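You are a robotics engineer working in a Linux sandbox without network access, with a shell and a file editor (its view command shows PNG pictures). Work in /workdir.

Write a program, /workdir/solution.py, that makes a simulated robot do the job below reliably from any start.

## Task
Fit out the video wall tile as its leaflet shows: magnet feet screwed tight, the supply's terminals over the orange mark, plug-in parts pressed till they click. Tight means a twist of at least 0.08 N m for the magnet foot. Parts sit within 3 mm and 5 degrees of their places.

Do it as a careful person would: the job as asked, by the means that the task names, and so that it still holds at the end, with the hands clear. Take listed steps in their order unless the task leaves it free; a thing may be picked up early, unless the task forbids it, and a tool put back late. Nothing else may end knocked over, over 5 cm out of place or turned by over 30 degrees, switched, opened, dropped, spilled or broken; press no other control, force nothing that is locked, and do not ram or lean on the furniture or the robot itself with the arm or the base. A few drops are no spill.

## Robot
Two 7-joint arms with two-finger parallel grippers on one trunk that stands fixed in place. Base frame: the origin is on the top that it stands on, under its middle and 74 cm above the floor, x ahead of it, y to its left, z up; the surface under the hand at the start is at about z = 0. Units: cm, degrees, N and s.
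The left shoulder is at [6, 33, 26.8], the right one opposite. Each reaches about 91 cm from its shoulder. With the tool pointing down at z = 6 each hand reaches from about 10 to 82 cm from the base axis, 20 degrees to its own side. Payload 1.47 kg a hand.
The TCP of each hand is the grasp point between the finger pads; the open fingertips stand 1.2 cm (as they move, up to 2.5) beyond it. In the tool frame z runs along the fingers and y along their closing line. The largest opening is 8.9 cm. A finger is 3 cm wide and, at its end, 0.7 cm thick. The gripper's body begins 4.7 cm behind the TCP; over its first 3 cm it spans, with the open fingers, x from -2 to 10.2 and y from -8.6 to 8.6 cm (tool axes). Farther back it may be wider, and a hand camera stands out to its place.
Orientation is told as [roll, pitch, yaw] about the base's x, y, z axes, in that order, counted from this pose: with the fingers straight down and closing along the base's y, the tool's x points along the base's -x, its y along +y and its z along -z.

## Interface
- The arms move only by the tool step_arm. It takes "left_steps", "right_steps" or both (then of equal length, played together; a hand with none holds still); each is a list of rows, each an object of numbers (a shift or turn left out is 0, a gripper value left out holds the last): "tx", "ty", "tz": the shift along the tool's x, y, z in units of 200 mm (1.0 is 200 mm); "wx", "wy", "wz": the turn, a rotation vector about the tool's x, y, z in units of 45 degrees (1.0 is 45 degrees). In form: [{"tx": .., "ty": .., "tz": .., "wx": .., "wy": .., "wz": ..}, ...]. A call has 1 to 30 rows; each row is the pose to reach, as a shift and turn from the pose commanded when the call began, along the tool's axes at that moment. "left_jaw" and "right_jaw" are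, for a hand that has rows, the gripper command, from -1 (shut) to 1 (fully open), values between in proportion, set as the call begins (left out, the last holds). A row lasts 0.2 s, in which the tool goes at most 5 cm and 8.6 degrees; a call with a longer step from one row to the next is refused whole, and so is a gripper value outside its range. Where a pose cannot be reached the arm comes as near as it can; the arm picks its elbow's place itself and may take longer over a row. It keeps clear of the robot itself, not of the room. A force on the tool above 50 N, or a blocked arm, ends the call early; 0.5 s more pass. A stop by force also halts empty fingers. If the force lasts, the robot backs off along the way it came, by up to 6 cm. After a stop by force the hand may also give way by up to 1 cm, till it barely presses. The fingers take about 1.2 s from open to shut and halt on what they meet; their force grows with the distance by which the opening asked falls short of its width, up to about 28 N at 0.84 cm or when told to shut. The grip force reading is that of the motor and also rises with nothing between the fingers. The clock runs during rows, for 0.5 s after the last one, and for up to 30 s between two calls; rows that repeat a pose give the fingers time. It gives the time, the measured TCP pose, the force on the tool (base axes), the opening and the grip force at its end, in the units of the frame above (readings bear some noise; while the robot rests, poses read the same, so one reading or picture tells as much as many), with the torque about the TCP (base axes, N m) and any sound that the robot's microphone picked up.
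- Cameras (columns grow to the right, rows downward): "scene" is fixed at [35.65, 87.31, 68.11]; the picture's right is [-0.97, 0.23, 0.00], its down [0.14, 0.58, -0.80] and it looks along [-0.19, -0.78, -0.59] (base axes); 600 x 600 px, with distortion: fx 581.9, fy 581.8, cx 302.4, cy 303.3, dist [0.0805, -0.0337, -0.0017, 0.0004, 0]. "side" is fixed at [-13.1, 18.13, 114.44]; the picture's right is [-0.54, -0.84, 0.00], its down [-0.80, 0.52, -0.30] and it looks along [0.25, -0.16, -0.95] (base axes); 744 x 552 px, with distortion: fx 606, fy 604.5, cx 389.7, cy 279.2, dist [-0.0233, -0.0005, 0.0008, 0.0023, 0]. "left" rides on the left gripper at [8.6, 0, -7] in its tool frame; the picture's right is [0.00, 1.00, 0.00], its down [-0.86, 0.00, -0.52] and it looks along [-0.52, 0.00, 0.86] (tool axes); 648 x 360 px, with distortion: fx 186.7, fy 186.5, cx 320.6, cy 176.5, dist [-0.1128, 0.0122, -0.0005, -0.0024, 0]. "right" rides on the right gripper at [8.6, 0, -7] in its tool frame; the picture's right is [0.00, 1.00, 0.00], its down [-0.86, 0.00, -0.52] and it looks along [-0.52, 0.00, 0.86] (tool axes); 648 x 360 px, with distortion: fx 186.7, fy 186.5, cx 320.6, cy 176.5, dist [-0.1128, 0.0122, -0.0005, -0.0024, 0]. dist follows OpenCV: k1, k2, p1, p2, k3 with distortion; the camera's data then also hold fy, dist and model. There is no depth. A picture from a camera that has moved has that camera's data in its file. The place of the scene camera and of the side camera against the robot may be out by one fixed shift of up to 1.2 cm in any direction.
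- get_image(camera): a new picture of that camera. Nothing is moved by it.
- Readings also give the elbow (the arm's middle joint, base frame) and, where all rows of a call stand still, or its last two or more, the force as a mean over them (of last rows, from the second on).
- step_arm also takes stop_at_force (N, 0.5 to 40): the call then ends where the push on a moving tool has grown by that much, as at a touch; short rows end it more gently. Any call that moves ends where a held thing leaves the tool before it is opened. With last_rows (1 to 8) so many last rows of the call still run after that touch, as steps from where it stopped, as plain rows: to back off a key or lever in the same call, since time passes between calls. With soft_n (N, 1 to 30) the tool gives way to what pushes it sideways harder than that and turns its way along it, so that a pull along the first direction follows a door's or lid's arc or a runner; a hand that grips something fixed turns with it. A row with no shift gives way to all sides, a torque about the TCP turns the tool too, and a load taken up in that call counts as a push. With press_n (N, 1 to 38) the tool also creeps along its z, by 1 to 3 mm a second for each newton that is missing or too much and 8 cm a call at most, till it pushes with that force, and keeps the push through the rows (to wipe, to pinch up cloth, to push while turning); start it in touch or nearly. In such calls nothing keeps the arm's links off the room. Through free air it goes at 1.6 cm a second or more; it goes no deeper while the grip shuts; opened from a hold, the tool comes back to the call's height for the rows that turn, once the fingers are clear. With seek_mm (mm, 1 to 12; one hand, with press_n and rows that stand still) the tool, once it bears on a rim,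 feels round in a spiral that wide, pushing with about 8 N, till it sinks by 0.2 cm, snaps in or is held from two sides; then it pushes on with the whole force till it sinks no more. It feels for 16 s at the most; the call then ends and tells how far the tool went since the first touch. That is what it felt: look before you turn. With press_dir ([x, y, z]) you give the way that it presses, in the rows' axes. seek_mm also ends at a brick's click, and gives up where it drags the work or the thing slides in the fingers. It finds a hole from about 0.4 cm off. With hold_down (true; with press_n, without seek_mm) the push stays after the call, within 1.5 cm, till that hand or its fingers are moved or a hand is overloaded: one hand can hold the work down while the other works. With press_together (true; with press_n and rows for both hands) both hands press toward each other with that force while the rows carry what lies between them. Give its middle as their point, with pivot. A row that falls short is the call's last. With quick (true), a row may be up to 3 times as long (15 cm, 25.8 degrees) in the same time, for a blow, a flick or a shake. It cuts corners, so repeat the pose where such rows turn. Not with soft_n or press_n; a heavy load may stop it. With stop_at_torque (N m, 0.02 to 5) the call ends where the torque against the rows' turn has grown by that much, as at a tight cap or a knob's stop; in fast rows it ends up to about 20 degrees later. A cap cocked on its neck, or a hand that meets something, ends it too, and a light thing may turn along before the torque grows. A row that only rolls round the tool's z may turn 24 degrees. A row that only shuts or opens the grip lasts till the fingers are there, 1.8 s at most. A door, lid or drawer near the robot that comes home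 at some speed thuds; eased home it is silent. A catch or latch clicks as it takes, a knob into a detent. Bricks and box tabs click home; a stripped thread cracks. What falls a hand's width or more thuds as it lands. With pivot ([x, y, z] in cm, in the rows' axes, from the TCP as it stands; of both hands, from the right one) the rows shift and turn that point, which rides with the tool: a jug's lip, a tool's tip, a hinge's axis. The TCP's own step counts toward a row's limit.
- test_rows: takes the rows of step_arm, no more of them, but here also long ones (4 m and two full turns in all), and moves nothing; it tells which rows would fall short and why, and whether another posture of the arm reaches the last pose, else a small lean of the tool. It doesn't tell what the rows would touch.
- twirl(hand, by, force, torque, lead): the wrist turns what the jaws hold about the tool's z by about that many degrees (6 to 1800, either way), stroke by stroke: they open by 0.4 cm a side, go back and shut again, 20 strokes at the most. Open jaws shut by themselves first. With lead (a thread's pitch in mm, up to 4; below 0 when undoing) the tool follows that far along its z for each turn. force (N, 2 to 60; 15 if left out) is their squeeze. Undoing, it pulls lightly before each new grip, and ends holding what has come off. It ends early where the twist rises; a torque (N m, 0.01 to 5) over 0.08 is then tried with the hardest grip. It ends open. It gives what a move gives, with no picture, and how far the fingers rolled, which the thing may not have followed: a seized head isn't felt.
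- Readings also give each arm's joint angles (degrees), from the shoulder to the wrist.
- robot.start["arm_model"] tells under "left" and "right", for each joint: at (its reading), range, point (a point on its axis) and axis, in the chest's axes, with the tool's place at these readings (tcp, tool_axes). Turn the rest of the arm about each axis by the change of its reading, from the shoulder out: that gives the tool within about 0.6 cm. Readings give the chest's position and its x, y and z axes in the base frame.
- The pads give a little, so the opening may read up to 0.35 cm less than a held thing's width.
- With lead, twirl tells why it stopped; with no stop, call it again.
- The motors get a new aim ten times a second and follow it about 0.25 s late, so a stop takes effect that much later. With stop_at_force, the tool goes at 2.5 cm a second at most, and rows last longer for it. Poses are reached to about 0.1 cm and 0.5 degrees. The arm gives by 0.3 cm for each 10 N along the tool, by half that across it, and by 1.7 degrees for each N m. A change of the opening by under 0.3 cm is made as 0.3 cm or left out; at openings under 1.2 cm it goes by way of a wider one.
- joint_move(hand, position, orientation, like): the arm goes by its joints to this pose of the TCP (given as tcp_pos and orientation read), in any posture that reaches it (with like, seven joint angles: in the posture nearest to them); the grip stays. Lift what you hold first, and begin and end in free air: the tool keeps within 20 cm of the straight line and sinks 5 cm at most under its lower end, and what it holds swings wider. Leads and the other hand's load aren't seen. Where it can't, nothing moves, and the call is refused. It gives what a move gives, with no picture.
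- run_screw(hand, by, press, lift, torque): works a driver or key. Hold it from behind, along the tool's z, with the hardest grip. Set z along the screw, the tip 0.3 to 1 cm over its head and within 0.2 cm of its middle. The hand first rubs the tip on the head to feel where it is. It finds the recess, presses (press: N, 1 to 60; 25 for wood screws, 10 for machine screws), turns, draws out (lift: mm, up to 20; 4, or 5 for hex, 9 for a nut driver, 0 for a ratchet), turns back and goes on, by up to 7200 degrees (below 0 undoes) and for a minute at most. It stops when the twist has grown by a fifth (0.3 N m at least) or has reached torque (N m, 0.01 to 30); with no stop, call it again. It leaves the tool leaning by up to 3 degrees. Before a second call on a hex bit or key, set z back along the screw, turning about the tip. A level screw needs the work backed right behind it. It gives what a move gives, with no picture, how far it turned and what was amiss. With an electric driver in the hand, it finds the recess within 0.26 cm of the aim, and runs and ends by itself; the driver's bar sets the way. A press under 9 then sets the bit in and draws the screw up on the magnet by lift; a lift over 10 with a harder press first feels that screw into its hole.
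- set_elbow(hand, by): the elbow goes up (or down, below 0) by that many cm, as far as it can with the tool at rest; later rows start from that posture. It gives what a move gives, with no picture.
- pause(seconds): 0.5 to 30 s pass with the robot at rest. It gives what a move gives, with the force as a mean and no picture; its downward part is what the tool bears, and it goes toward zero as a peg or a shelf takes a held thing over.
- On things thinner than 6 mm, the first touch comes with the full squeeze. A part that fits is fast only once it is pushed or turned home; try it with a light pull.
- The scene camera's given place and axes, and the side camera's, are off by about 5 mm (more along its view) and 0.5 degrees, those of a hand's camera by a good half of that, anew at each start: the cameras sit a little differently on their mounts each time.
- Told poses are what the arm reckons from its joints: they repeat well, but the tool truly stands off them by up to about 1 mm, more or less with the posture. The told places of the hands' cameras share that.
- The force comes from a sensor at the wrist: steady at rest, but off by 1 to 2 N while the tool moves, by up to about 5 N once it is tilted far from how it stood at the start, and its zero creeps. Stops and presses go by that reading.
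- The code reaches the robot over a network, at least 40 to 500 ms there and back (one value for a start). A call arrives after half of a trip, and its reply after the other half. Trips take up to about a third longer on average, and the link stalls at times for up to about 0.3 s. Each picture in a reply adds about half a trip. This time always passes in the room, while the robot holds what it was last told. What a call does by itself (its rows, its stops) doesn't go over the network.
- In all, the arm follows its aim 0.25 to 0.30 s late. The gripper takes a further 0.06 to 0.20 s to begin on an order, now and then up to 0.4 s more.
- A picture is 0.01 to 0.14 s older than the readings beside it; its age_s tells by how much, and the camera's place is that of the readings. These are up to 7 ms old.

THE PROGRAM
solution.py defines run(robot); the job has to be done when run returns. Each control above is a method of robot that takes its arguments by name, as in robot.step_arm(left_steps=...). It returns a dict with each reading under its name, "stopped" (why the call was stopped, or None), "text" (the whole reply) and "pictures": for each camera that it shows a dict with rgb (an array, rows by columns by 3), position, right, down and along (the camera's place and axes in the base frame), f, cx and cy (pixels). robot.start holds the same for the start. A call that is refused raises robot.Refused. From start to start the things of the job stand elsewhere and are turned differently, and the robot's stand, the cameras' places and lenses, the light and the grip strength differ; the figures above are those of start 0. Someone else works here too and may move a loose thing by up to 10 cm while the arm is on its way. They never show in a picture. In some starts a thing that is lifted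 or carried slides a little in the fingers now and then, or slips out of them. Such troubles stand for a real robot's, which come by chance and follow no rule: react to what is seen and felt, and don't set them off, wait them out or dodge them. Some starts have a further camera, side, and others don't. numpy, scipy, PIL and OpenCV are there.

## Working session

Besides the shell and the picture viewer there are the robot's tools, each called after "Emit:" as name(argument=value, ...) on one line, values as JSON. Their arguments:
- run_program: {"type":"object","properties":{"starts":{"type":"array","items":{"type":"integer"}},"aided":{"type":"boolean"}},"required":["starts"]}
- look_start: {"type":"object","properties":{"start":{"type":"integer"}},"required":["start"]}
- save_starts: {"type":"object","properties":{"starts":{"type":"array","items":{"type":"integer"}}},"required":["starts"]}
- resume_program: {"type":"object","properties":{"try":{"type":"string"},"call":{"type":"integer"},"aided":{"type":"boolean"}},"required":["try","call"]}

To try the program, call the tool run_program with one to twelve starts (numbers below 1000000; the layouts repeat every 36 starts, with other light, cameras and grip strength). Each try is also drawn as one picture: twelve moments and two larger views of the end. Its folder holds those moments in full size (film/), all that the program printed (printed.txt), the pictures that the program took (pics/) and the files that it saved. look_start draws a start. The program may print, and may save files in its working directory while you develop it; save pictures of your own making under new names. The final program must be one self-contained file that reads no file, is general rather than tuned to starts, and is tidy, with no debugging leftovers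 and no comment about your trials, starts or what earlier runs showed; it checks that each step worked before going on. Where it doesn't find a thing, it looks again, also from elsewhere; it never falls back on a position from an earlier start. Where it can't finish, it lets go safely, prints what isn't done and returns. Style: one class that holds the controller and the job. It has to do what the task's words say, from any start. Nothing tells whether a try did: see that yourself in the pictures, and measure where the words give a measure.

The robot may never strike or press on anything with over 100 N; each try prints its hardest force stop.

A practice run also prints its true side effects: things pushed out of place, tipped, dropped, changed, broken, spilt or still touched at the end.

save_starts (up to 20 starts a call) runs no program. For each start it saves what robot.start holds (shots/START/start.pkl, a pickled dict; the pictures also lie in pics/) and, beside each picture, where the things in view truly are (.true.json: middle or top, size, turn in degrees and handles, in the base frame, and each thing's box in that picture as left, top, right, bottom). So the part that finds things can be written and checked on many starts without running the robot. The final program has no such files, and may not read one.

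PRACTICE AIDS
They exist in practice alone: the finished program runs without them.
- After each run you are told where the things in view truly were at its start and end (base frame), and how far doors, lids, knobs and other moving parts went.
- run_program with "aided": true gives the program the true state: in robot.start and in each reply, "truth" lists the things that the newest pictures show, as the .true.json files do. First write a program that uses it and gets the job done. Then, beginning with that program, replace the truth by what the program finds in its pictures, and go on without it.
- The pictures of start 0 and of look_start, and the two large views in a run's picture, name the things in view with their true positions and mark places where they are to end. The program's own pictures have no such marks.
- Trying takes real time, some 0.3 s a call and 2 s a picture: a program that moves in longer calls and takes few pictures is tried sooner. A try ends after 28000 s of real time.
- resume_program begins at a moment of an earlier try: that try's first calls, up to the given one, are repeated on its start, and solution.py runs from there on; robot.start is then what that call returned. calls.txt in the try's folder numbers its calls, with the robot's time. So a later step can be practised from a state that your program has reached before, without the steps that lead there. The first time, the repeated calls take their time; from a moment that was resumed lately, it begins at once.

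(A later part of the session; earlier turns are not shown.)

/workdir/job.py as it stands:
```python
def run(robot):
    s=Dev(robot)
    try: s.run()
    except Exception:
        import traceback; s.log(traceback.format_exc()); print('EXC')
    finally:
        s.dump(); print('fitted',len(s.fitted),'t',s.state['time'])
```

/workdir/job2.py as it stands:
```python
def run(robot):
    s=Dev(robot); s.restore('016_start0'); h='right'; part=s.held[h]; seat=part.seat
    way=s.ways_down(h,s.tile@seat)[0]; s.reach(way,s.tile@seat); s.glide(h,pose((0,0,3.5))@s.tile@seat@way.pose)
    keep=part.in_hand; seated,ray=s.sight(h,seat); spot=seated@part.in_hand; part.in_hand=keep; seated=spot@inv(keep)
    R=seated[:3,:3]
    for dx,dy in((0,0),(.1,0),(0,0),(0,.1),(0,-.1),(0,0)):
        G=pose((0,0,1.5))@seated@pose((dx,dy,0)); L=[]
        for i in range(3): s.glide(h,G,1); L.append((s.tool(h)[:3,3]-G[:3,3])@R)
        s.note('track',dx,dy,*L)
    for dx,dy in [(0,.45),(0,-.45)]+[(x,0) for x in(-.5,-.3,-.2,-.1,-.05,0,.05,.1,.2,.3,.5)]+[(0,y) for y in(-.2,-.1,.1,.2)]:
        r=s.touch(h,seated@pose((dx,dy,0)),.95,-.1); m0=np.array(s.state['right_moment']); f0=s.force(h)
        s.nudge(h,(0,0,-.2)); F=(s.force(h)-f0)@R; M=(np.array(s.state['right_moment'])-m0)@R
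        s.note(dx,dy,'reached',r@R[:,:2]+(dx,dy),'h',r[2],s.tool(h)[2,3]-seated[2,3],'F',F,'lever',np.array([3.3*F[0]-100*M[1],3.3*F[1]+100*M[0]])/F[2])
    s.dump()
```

```bash
cd /workdir && ls && wc -l src/*.py dev.py build.py job.py job2.py && cat build.py && cat src/a_head.py src/b_vision.py
```

```text
base.py
build.py
caps.py
core.py
crop.py
dev.py
exp_common.py
fake.py
job.py
job2.py
kin.py
lay.py
lg.sh
mont.py
ov.py
pics
plotlay.py
rect.py
runs
shots
show.py
solution.py
src
start0
t1.py
t10.py
t11.py
t12.py
t13.py
t2.py
t3.py
t4.py
t5.py
t6.py
t7.py
t8.py
t9.py
tab.py
tilefit.py
v
vt.py
world.py
  129 src/a_head.py
  296 src/b_vision.py
  141 src/c_things.py
   27 src/e_class.py
  294 src/f_motion.py
   79 src/g_look.py
  109 src/h_find.py
  111 src/i_plan.py
   86 src/j_hand.py
  123 src/k_fit.py
   62 src/l_job.py
   63 dev.py
    6 build.py
    7 job.py
   14 job2.py
 1547 total
import sys,glob
src=''.join(open(f).read() for f in sorted(glob.glob('/workdir/src/*.py')))
open('/workdir/core.py','w').write(src)
if len(sys.argv)>1: src+='\n'+open('/workdir/dev.py').read()+'\n'+open(sys.argv[1]).read()
open('/workdir/solution.py','w').write(src)
compile(src,'solution.py','exec')
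"""Fits out the video wall tile in the order of its leaflet.

Units are cm, degrees and N. Poses are 4 x 4 matrices in the robot's base frame.
"""
import itertools
from types import SimpleNamespace as Record

import cv2
import numpy as np
from scipy import ndimage
from scipy.sparse import csgraph
from scipy.spatial.transform import Rotation

HANDS = ("right", "left")
OTHER = {"left": "right", "right": "left"}
OPEN = 8.88
DOWN = np.diag([-1.0, 1.0, -1.0])
# How much wider than a part the jaws open, as far as there is room.
PLAY = (1.5, 0.9, 0.36)

# Capsules of the right arm at zero joint angles, from its shoulder: link, two ends, radius.
LINKS = (
    (0, (0, 0, -23), (0, 0, -11), 4.8), (1, (0, 0, -8), (0, 0, 0), 4.8), (1, (0, 3, 0), (0, 5, 0), 4.8),
    (2, (0, 9, 0), (0, 9, 9), 4.6), (2, (0, 5, 11), (0, 0, 11), 4.6), (2, (0, 0, 15), (0, 0, 19), 4.6),
    (3, (2, 0, 23), (5.2, 0, 29.3), 4.5), (4, (5.2, -5, 29.3), (5.2, -9, 29.3), 4.5),
    (4, (2.5, -9, 33), (-2.5, -8, 39), 4.2), (4, (-2.5, -3, 39), (-2.5, 0, 40), 4.2),
    (5, (-2.5, 0, 44), (-2.5, 0, 49), 4.1), (5, (-2.5, -3, 53), (-2.5, -6.5, 59), 2.8),
    (5, (-2.5, -5, 63.5), (-2.5, 1.5, 63.5), 4.0), (6, (-6, 1, 63.5), (-10.1, 0, 63), 4.0),
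    (6, (-10.1, 0, 66.5), (-10.1, 0, 70.5), 4.0))
# Spheres of the gripper's body and camera in the tool frame.
HAND_BODY = np.array(
    [(0, y, -7.2, 2.7) for y in (-2.8, 0, 2.8)] + [(0, y, z, 3.7) for y in (-1.8, 1.8) for z in (-11, -14)]
    + [(-4, 0, -10.8, 2.5), (9.2, 0, -8.2, 2.1), (6.6, 0, -10.8, 1.2), (0, 4.6, -17, 1.6), (0, -4.6, -17, 1.6)])
# Spheres of the trunk, and of the flanges and plugs at the feet of the arms.
TRUNK = np.array([(0, 0, 2, 5.2), (0, 0, 6, 4.6), (5.2, 1.2, 9.5, 3), (5.2, -1.2, 9.5, 3), (-6, 0, 9, 4.2)]
                 + [(-0.19 * z + 2, 0, z, 2.8) for z in range(12, 92, 4)]
                 + [(6 + 5 * np.cos(angle), y + 5 * np.sin(angle), 0, 1.8) for y in (-33, 33)
                    for angle in np.radians(range(0, 360, 20))] + [(-2, y, 2, 3.6) for y in (-34, 32)])


def rot(axis, degrees):
    """Rotation matrix about 'x', 'y', 'z' or a vector."""
    vector = np.eye(3)["xyz".index(axis)] if isinstance(axis, str) else unit(axis)
    return Rotation.from_rotvec(vector * np.radians(degrees)).as_matrix()


def unit(vector):
    vector = np.asarray(vector, float)
    return vector / np.maximum(np.linalg.norm(vector, axis=-1, keepdims=True), 1e-12)


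def pose(place=(0, 0, 0), turn=None):
    matrix = np.eye(4)
    matrix[:3, 3] = place
    if turn is not None:
        matrix[:3, :3] = turn
    return matrix


def flat(x, y, z, yaw):
    return pose((x, y, z), rot("z", yaw))


def axes(x, z):
    """Rotation matrix with the given x and z axes."""
    return np.column_stack([unit(x), np.cross(unit(z), unit(x)), unit(z)])


def inv(matrix):
    return pose(-matrix[:3, 3] @ matrix[:3, :3], matrix[:3, :3].T)


def carry(matrix, points):
    return np.asarray(points, float) @ matrix[:3, :3].T + matrix[:3, 3]


def twist(step):
    """Pose from a shift and a rotation vector in radians."""
    return pose(step[:3], Rotation.from_rotvec(step[3:]).as_matrix())


def gap(first, second):
    """Distance and angle between two poses."""
    cosine = (np.trace(first[:3, :3].T @ second[:3, :3]) - 1) / 2
    return np.linalg.norm(first[:3, 3] - second[:3, 3]), np.degrees(np.arccos(np.clip(cosine, -1, 1)))


def heading(vector):
    return np.degrees(np.arctan2(vector[1], vector[0]))


def tip_depth(width):
    """How far the fingertips stand beyond the TCP at an opening."""
    return 2.54 - 0.0235 * (width - 1.5) ** 2


def finger_spheres(width):
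    tip, inner = tip_depth(width), width / 2
    one = [(x, inner + 0.35, tip - 0.3, 0.36) for x in np.linspace(-1.3, 1.3, 6)]
    one += [(x, inner + 0.62, tip - z, 0.68) for x in (-0.95, 0, 0.95) for z in (1.35, 2.3, 3.3)]
    one += [(x, inner + 0.8, tip - 4.7, 0.95) for x in (-0.6, 0.6)]
    one += [(0, inner + 2.4, tip - 5.8, 1.2), (0, min(inner + 4.2, 7.6), tip - 7.4, 1.2)]
    return np.vstack([one, np.array(one) * (1, -1, 1, 1)])


def block(frame, low, high):
    """An obstacle: the box between two corners of a frame."""
    low, high = np.array(low, float), np.array(high, float)
    return inv(frame @ pose((low + high) / 2)), np.abs(high - low) / 2


def box_distances(points, blocks):
    """Signed distance of each point to the nearest block."""
    flat_points = points.reshape(-1, 3)
    nearest = np.full(len(flat_points), 99.0)
    for to_box, half in blocks:
        beyond = np.abs(carry(to_box, flat_points)) - half
        inside = np.minimum(np.maximum(np.maximum(beyond[:, 0], beyond[:, 1]), beyond[:, 2]), 0)
        np.maximum(beyond, 0, out=beyond)
        np.minimum(nearest, np.sqrt(np.einsum("ij,ij->i", beyond, beyond)) + inside, out=nearest)
    return nearest.reshape(points.shape[:-1])


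def sphere_gaps(centres, radii, others, other_radii):
    """Smallest gap between two sets of spheres, for each of n postures."""
    square = ((centres ** 2).sum(-1)[..., None] + (others ** 2).sum(-1)[..., None, :]
              - 2 * centres @ np.swapaxes(others, -1, -2))
    return (np.sqrt(np.maximum(square, 0)) - radii[:, None] - other_radii).min(axis=(-1, -2))



# ---------------------------------------------------------------------- shapes and how they look

def tone(rgb):
    """Two hue values that shade hardly changes, and brightness."""
    red, green, blue = np.moveaxis(np.asarray(rgb, np.float32), -1, 0)
    total = red + green + blue + 30
    return np.stack([3 * (red - green) / total, 1.5 * (red + green - 2 * blue) / total, np.sqrt(total / 400)], -1)


def is_table(tones):
    return (tones[..., 0] < -0.18) & (tones[..., 0] > -0.6) & (tones[..., 1] > -0.4) & (tones[..., 1] < 0.05)


PALETTE = dict(table=(100, 150, 148), white=(190, 192, 186), silver=(152, 157, 152), grey=(105, 105, 108),
               steel=(80, 104, 104), dark=(68, 69, 69), black=(35, 36, 36), red=(186, 70, 64), orange=(210, 125, 62),
               yellow=(205, 168, 57), gold=(148, 128, 62), blue=(60, 100, 165), green=(45, 77, 56))
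TONES = {name: tone(rgb) for name, rgb in PALETTE.items()}
LEVEL = 1.2


def prisms(colour, outline, low, high, taper, at):
    """Convex solids: an outline drawn up from low to high at each of some places."""
    return [(colour, np.c_[outline + place, np.full(len(outline), low)],
             np.c_[outline * taper + place, np.full(len(outline), high)]) for place in np.reshape(at, (-1, 2))]


def slab(colour, half_x, half_y, low, high, at=(0, 0)):
    return prisms(colour, np.array([(1, 1), (-1, 1), (-1, -1), (1, -1)]) * (half_x, half_y), low, high, 1, at)


def drum(colour, radius, low, high, at=(0, 0), taper=1.0):
    angles = np.linspace(0, 2 * np.pi, 24 if radius > 0.5 else 12, endpoint=False)
    return prisms(colour, np.c_[np.cos(angles), np.sin(angles)] * radius * 1.005, low, high, taper, at)


def mirrored(x, y):
    return sorted({(x, y), (-x, y), (x, -y), (-x, -y)})


def both(x, y):
    return (x, y), (x, -y)


def shape(*groups, spacing=0.3):
    """Faces and edge samples of a thing made of convex solids. Solids without a colour only hide others."""
    solids = [solid for group in groups for solid in group]
    normals, offsets, starts, samples = [], [], [], []
    for index, (colour, lower, upper) in enumerate(solids):
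        first, count = len(normals), len(lower)
        sides = unit(np.cross(np.roll(lower, -1, 0) - lower, upper - lower))
        normals += [*sides, (0, 0, -1), (0, 0, 1)]
        offsets += [*(sides * lower).sum(1), -lower[0, 2], upper[0, 2]]
        starts.append(first)
        for side in range(count if colour else 0):
            for start, end, face in ((lower[side], lower[(side + 1) % count], count),
                                     (upper[side], upper[(side + 1) % count], count + 1),
                                     (lower[side], upper[side], (side - 1) % count)):
                pieces = int(np.ceil(np.linalg.norm(end - start) / spacing - 0.2))
                samples += [(*(start + (end - start) * (piece + 0.5) / pieces), *(end - start) / pieces,
                             index, first + side, first + face) for piece in range(pieces)]
    samples, corners = np.reshape(samples, (-1, 9)), np.vstack([np.vstack(solid[1:]) for solid in solids])
    return Record(normals=np.float32(normals), offsets=np.float32(offsets), starts=starts, corners=corners,
                  points=samples[:, :3], tangents=samples[:, 3:6], owners=samples[:, 6].astype(int),
                  faces=samples[:, 7:].astype(int), middle=(corners.min(0) + corners.max(0)) / 2,
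                  radius=np.linalg.norm(np.ptp(corners, axis=0)) / 2,
                  boxes=[(lower.min(0), upper.max(0)) for _, lower, upper in solids if upper[0, 2] > lower[0, 2] + 0.05],
                  tones=np.array([TONES.get(solid[0], (np.nan,) * 3) for solid in solids] + [(np.nan,) * 3]))


def around(body, point, radius):
    """A body of whose outlines only those near a point count."""
    near = np.linalg.norm(body.points - point, axis=1) < radius
    return Record(**{**vars(body), **{name: getattr(body, name)[near] for name in ("points", "tangents", "owners", "faces")}})


def cast(body, eye, points):
    """The first solid on each ray from the eye through a point (or -1), and how far along it is met (point = 1)."""
    room = body.offsets - body.normals @ np.float32(eye)
    slope = np.float32(points - eye) @ body.normals.T
    slope[slope == 0] = 1e-9
    meets = room / slope
    enters = np.maximum.reduceat(np.where(slope < 0, meets, -np.inf), body.starts, axis=1)
    leaves = np.minimum.reduceat(np.where(slope > 0, meets, np.inf), body.starts, axis=1)
    enters[(enters > leaves) | (leaves < 0)] = np.inf
    depth = enters.min(axis=1)
    return np.where(np.isfinite(depth), enters.argmin(axis=1), -1), depth


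def gripper_shape(width):
    """What hides things from the hand's own camera, in the tool frame."""
    tip, inner = tip_depth(width), width / 2
    return shape(slab(None, 1.55, 0.4, tip - 4, tip - 0.05, both(0, inner + 0.38)),
                 slab(None, 1.5, 0.4, tip - 4.4, tip - 0.7, both(0, inner + 1.05)),
                 slab(None, 1.8, 3.3, -7, tip - 3.7, both(0, inner + 3.4)), slab(None, 2.7, 5.6, -14, -4.4))


def top_view(body, rest, scale, margin):
    """A body from above, in a square picture: its tones, where it lies, and where it or a margin round it lies."""
    reach = int((np.linalg.norm(carry(rest, body.corners)[:, :2], axis=1).max() + margin) * scale) + 1
    fine = (np.arange(3 * (2 * reach + 1)) - 3 * reach - 1) / (3 * scale)
    points = np.stack([*np.meshgrid(fine, fine), np.zeros((len(fine),) * 2)], -1)
    hit = np.array([cast(body, carry(inv(rest), (0, 0, 300)), carry(inv(rest), row))[0] for row in points])
    counts = (ndimage.distance_transform_edt(hit < 0) <= 3 * scale * margin) & ((hit < 0) | (body.tones[hit, 2] > 0))
    layers = np.dstack([np.nan_to_num(body.tones[hit]), body.tones[hit, 2] > 0, counts])
    return cv2.resize(np.float32(layers), (2 * reach + 1,) * 2, interpolation=cv2.INTER_AREA)


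# ---------------------------------------------------------------------- pictures

def project(view, points):
    """Pixels of base-frame points."""
    local = (points - view.camera[:3, 3]) @ view.camera[:3, :3]
    x, y = np.moveaxis(local[..., :2] / np.maximum(local[..., 2:], 0.01), -1, 0).clip(-4, 4)
    k1, k2, p1, p2, k3 = view.lens
    square = x * x + y * y
    gain = 1 + square * (k1 + square * (k2 + square * k3))
    return np.stack([x * gain + 2 * p1 * x * y + p2 * (square + 2 * x * x),
                     y * gain + p1 * (square + 2 * y * y) + 2 * p2 * x * y], -1) * view.focal + view.centre


def sample(image, pixels):
    pixels = np.float32(pixels)
    return cv2.remap(image, pixels[..., 0], pixels[..., 1], cv2.INTER_LINEAR, borderMode=cv2.BORDER_REPLICATE)


def visible(view, points):
    """Which points lie in the picture with no part of the robot or the leaflet before them."""
    pixels = project(view, points)
    shown = ((pixels > 5) & (pixels < view.size - 6)).all(-1)
    eye = view.camera[:3, 3]
    for body, place in view.screens:
        shown[shown] = cast(body, carry(inv(place), eye), carry(inv(place), points[shown]))[1] > 0.98
    sight, to_balls = np.float32(points[shown] - eye), np.float32(view.balls[:, :3] - eye)
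    along = unit(sight).astype(np.float32) @ to_balls.T
    shown[shown] = ~(((to_balls ** 2).sum(1) - along ** 2 < view.balls[:, 3] ** 2) & (along > 0)
                     & (along < np.linalg.norm(sight, axis=1)[:, None])).any(1)
    return shown


def find_edges(view, body, place, reach):
    """Looks for the body's outlines in a picture, up to reach pixels to either side of where they should be."""
    eye = carry(inv(place), view.camera[:3, 3])
    normals = body.normals[body.faces]
    facing = (normals * (body.points - eye)[:, None]).sum(-1) < 0
    kept = np.flatnonzero(facing[:, 0] != facing[:, 1])
    kept = kept[visible(view, carry(place, body.points[kept]))]
    points, tangents = body.points[kept], body.tangents[kept]
    outward = unit(np.cross(tangents, points - eye)) * np.linalg.norm(points - eye, axis=1)[:, None] / view.focal[0]
    outward *= np.sign((outward * normals[kept].sum(1)).sum(1))[:, None]
    inner, outer = cast(body, eye, points - outward)[0], cast(body, eye, points + outward)[0]
    clear = (inner == body.owners[kept]) & (body.tones[inner] != body.tones[outer]).any(1)
    clear &= (outer < 0) | np.isfinite(body.tones[outer, 0])
    if clear.sum() < 4:
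        return None
    points, tangents, outward, inner, outer = (values[clear] for values in (points, tangents, outward, inner, outer))
    pixels = project(view, carry(place, points))
    along = (project(view, carry(place, points + 0.1 * tangents)) - pixels) * 10
    across = unit(along[:, ::-1] * (1, -1))
    across *= np.sign((across * (project(view, carry(place, points + outward)) - pixels)).sum(1))[:, None]
    steps = np.arange(-reach - 1.25, reach + 1.3, 0.5)
    profile = np.mean([sample(view.tones, (pixels + shift * along)[:, None] + across[:, None] * steps[:, None])
                       for shift in (-0.33, 0, 0.33)], axis=0)
    behind = sample(view.tones, (pixels + across * (reach + 1.5))[:, None])[:, 0]
    contrast = body.tones[inner] - np.where(outer[:, None] < 0, behind, body.tones[outer])
    slope = ((profile[:, :-3] - profile[:, 3:]) * unit(contrast)[:, None]).sum(-1)
    steps = steps[:-3] + 0.75
    best = (slope * (1 - 0.3 * (steps / reach) ** 2))[:, 1:-1].argmax(1) + 1
    before, peak, after = (slope[np.arange(len(best)), best + shift] for shift in (-1, 0, 1))
    offset = steps[best] + np.clip(0.25 * (before - after) / np.minimum(before - 2 * peak + after, -1e-6), -0.5, 0.5)
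    return Record(view=view, points=points, across=across, goal=(pixels * across).sum(1) + offset, offset=offset,
                  length=np.minimum(np.linalg.norm(along, axis=1), 5), owners=inner,
                  trust=np.clip((peak - 0.02) / 0.08, 0, 1) * (np.maximum(before, after) < 1.1 * peak))


def align(body, place, views, freedom, turned=np.eye(3), reaches=(4, 3, 2, 1.5)):
    """Moves a body till its outlines lie on the pictures' edges.

    freedom says how far it may shift along and turn about the axes `turned`. Returns the pose and the
    share of the outline that was found.
    """
    frame = pose(carry(place, body.middle), turned)
    scale = np.r_[freedom[:3], np.radians(freedom[3:])]
    amount, support = np.zeros(6), 0.0

    def moved(by):
        return frame @ twist(by * scale) @ inv(frame) @ place

    def misses(by):
        now = moved(by)
        return np.concatenate([(project(edge.view, carry(now, edge.points)) * edge.across).sum(1) - edge.goal
                               for edge in edges])

    for reach in reaches:
        edges = [edge for edge in (find_edges(view, body, moved(amount), reach) for view in views) if edge]
        if not edges:
            return place, 0.0
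        trust, length = (np.concatenate([getattr(edge, name) for edge in edges]) for name in ("trust", "length"))
        miss = misses(amount)
        jacobian = np.column_stack([(misses(amount + nudge) - miss) / 0.01 for nudge in 0.01 * np.eye(6)])
        for spread in (0.6 * reach, 0.4 * reach, 0.3 * reach, 0.3 * reach):
            weighted = jacobian.T * trust * length / (1 + (miss / spread) ** 2)
            change = -np.linalg.solve(weighted @ jacobian + np.eye(6), weighted @ miss + amount)
            amount, miss = amount + change, miss + jacobian @ change
        support = float(np.average(trust * (np.abs(miss) < 1), weights=length))
    return moved(amount), support


def backdrop(eye, known, points):
    """The tones that the table and the known things would show through some points, and how high they lie."""
    tones, depth = np.tile(TONES["table"], (len(points), 1)), np.full(len(points), np.inf)
    rays = unit(points - eye)
    for thing in known:
        near = np.flatnonzero(np.linalg.norm(np.cross(rays, middle(thing) - eye), axis=1) < thing.body.radius)
        hit, met = cast(thing.body, carry(inv(thing.place), eye), carry(inv(thing.place), points[near]))
        front = (met < depth[near]) & (thing.body.tones[hit, 2] > 0)
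        tones[near[front]], depth[near[front]] = thing.body.tones[hit[front]], met[front]
    return tones, np.where(np.isfinite(depth), eye[2] + (points[:, 2] - eye[2]) * np.minimum(depth, 9), 0)


def scan(view, known, centre, size, within=None):
    """A level square of a picture: how it differs from what the table and the known things alone would show."""
    eye, corner = view.camera[:3, 3], np.array(centre[:2]) - size / 2
    steps = (np.arange(5 * size) + 0.5) / 5
    points = np.stack([*np.meshgrid(corner[0] + steps, corner[1] + steps), np.full((5 * size,) * 2, LEVEL)], -1)
    coarse = points[2::5, 2::5].reshape(-1, 3)
    distance = np.linalg.norm(coarse - eye, axis=1)
    shown = (((eye[2] - LEVEL) / distance) ** 3 > 0.25) & visible(view, coarse) & (within is None or within(coarse))
    shown = cv2.resize(np.float32(shown).reshape(size, size), (5 * size,) * 2) > 0.7
    expected, surface = backdrop(eye, known, points.reshape(-1, 3))
    expected = cv2.GaussianBlur(expected.reshape(points.shape), (0, 0), 0.8)
    return Record(view=view, corner=corner, size=size, expected=expected, surface=surface.reshape(shown.shape),
                  change=(sample(view.tones, project(view, points)) - expected) * shown[..., None])


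def search(patch, rest, least):
    """Places in a scan that look like a thing at rest, each with a score and with how much of the scan it explains."""
    eye, pad = patch.view.camera[:3, 3], len(rest.picture) // 2
    change, expected = (cv2.copyMakeBorder(
        cv2.resize(layer, (patch.size * rest.scale,) * 2, interpolation=cv2.INTER_AREA), *[pad] * 4, border)
        for layer, border in ((patch.change, cv2.BORDER_CONSTANT), (patch.expected, cv2.BORDER_REPLICATE)))
    mixed, energy = np.dstack([change, -(change * expected).sum(-1)]), (change ** 2).sum(-1)
    zoom = (eye[2] - LEVEL) / (eye[2] - rest.height)
    turned = np.array([cv2.warpAffine(rest.picture, cv2.getRotationMatrix2D((pad, pad), -yaw, zoom),
                                      rest.picture.shape[:2]) for yaw in rest.yaws])
    contrast = (turned[..., :3] ** 2).sum() / len(turned) + cv2.matchTemplate(
        np.dstack([expected, (expected ** 2).sum(-1)]),
        (turned[..., :4] * turned[..., 3:4]).mean(0) * np.float32([-2, -2, -2, 1]), cv2.TM_CCORR)
    overlaps = [cv2.matchTemplate(mixed, layers[..., :4].copy(), cv2.TM_CCORR) for layers in turned]
    scores = [2 * overlap / (cv2.matchTemplate(energy + 0.004, layers[..., 4].copy(), cv2.TM_CCORR) + contrast)
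              for overlap, layers in zip(overlaps, turned)]
    best, finds = np.max(scores, axis=0), []
    for row, column in np.argwhere((best == ndimage.maximum_filter(best, pad)) & (best > least)):
        turn = np.argmax([score[row, column] for score in scores])
        ground = patch.surface[row * 5 // rest.scale, column * 5 // rest.scale]
        point = np.r_[patch.corner + (np.array([column, row]) + 0.5) / rest.scale, LEVEL]
        point += (eye - point) * (ground + rest.height - LEVEL) / (eye[2] - LEVEL)
        finds.append(Record(kind=rest.kind, rest=rest, body=rest.body, view=patch.view, score=best[row, column], lost=False,
                            gain=(2 * overlaps[turn] - contrast)[row, column] / rest.scale ** 2,
                            place=flat(*point[:2], ground, rest.yaws[turn]) @ rest.pose))
    return sorted(finds, key=lambda find: -find.score)


def middle(thing):
    return carry(thing.place, thing.body.middle)


def blocks_of(things):
    return [block(thing.place, *box) for thing in things for box in thing.body.boxes]


def likeness(view, body, place, known):
    """How well a picture shows the body at a place, and not round it: 1 at best, 0 if it is hidden."""
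    eye, centre = view.camera[:3, 3], carry(place, body.middle)
    facing = axes(np.cross(view.camera[:3, 1], centre - eye), centre - eye)
    steps = np.linspace(-1, 1, int(np.clip(14 * body.radius, 36, 64))) * (body.radius + 0.7)
    grid = centre + np.stack(np.meshgrid(steps, steps), -1) @ facing[:, :2].T
    points = grid.reshape(-1, 3)
    hit, depth = cast(body, carry(inv(place), eye), carry(inv(place), points))
    shown = visible(view, eye + (points - eye) * np.minimum(depth, 1)[:, None])
    away, nearest = ndimage.distance_transform_edt((hit < 0).reshape(grid.shape[:2]), steps[1] - steps[0],
                                                   return_indices=True)
    wanted = body.tones[hit.reshape(away.shape)[tuple(nearest)].ravel()]
    shown &= wanted[:, 2] > 0
    inside, around = shown & (hit >= 0), shown & (away.ravel() > 0.15) & (away.ravel() < 0.8)
    if inside.sum() < 0.35 * (hit >= 0).sum() or around.sum() < 10:
        return 0.0
    seen, ground = sample(view.tones, project(view, grid)).reshape(-1, 3), backdrop(eye, known, points)[0]
    ground += np.median((seen - ground)[around], axis=0)
    seen, wanted = seen - ground, wanted - ground
    contrast = (wanted ** 2).sum(1)
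    agreement = np.maximum(2 * (seen * wanted).sum(1) / ((seen ** 2).sum(1) + contrast + 1e-3), 0)
    weight = contrast / (contrast + 0.03) + 1e-6
    return float(np.average(agreement[inside], weights=weight[inside])
                 * (1 - np.average(agreement[around] ** 2, weights=weight[around])))
```

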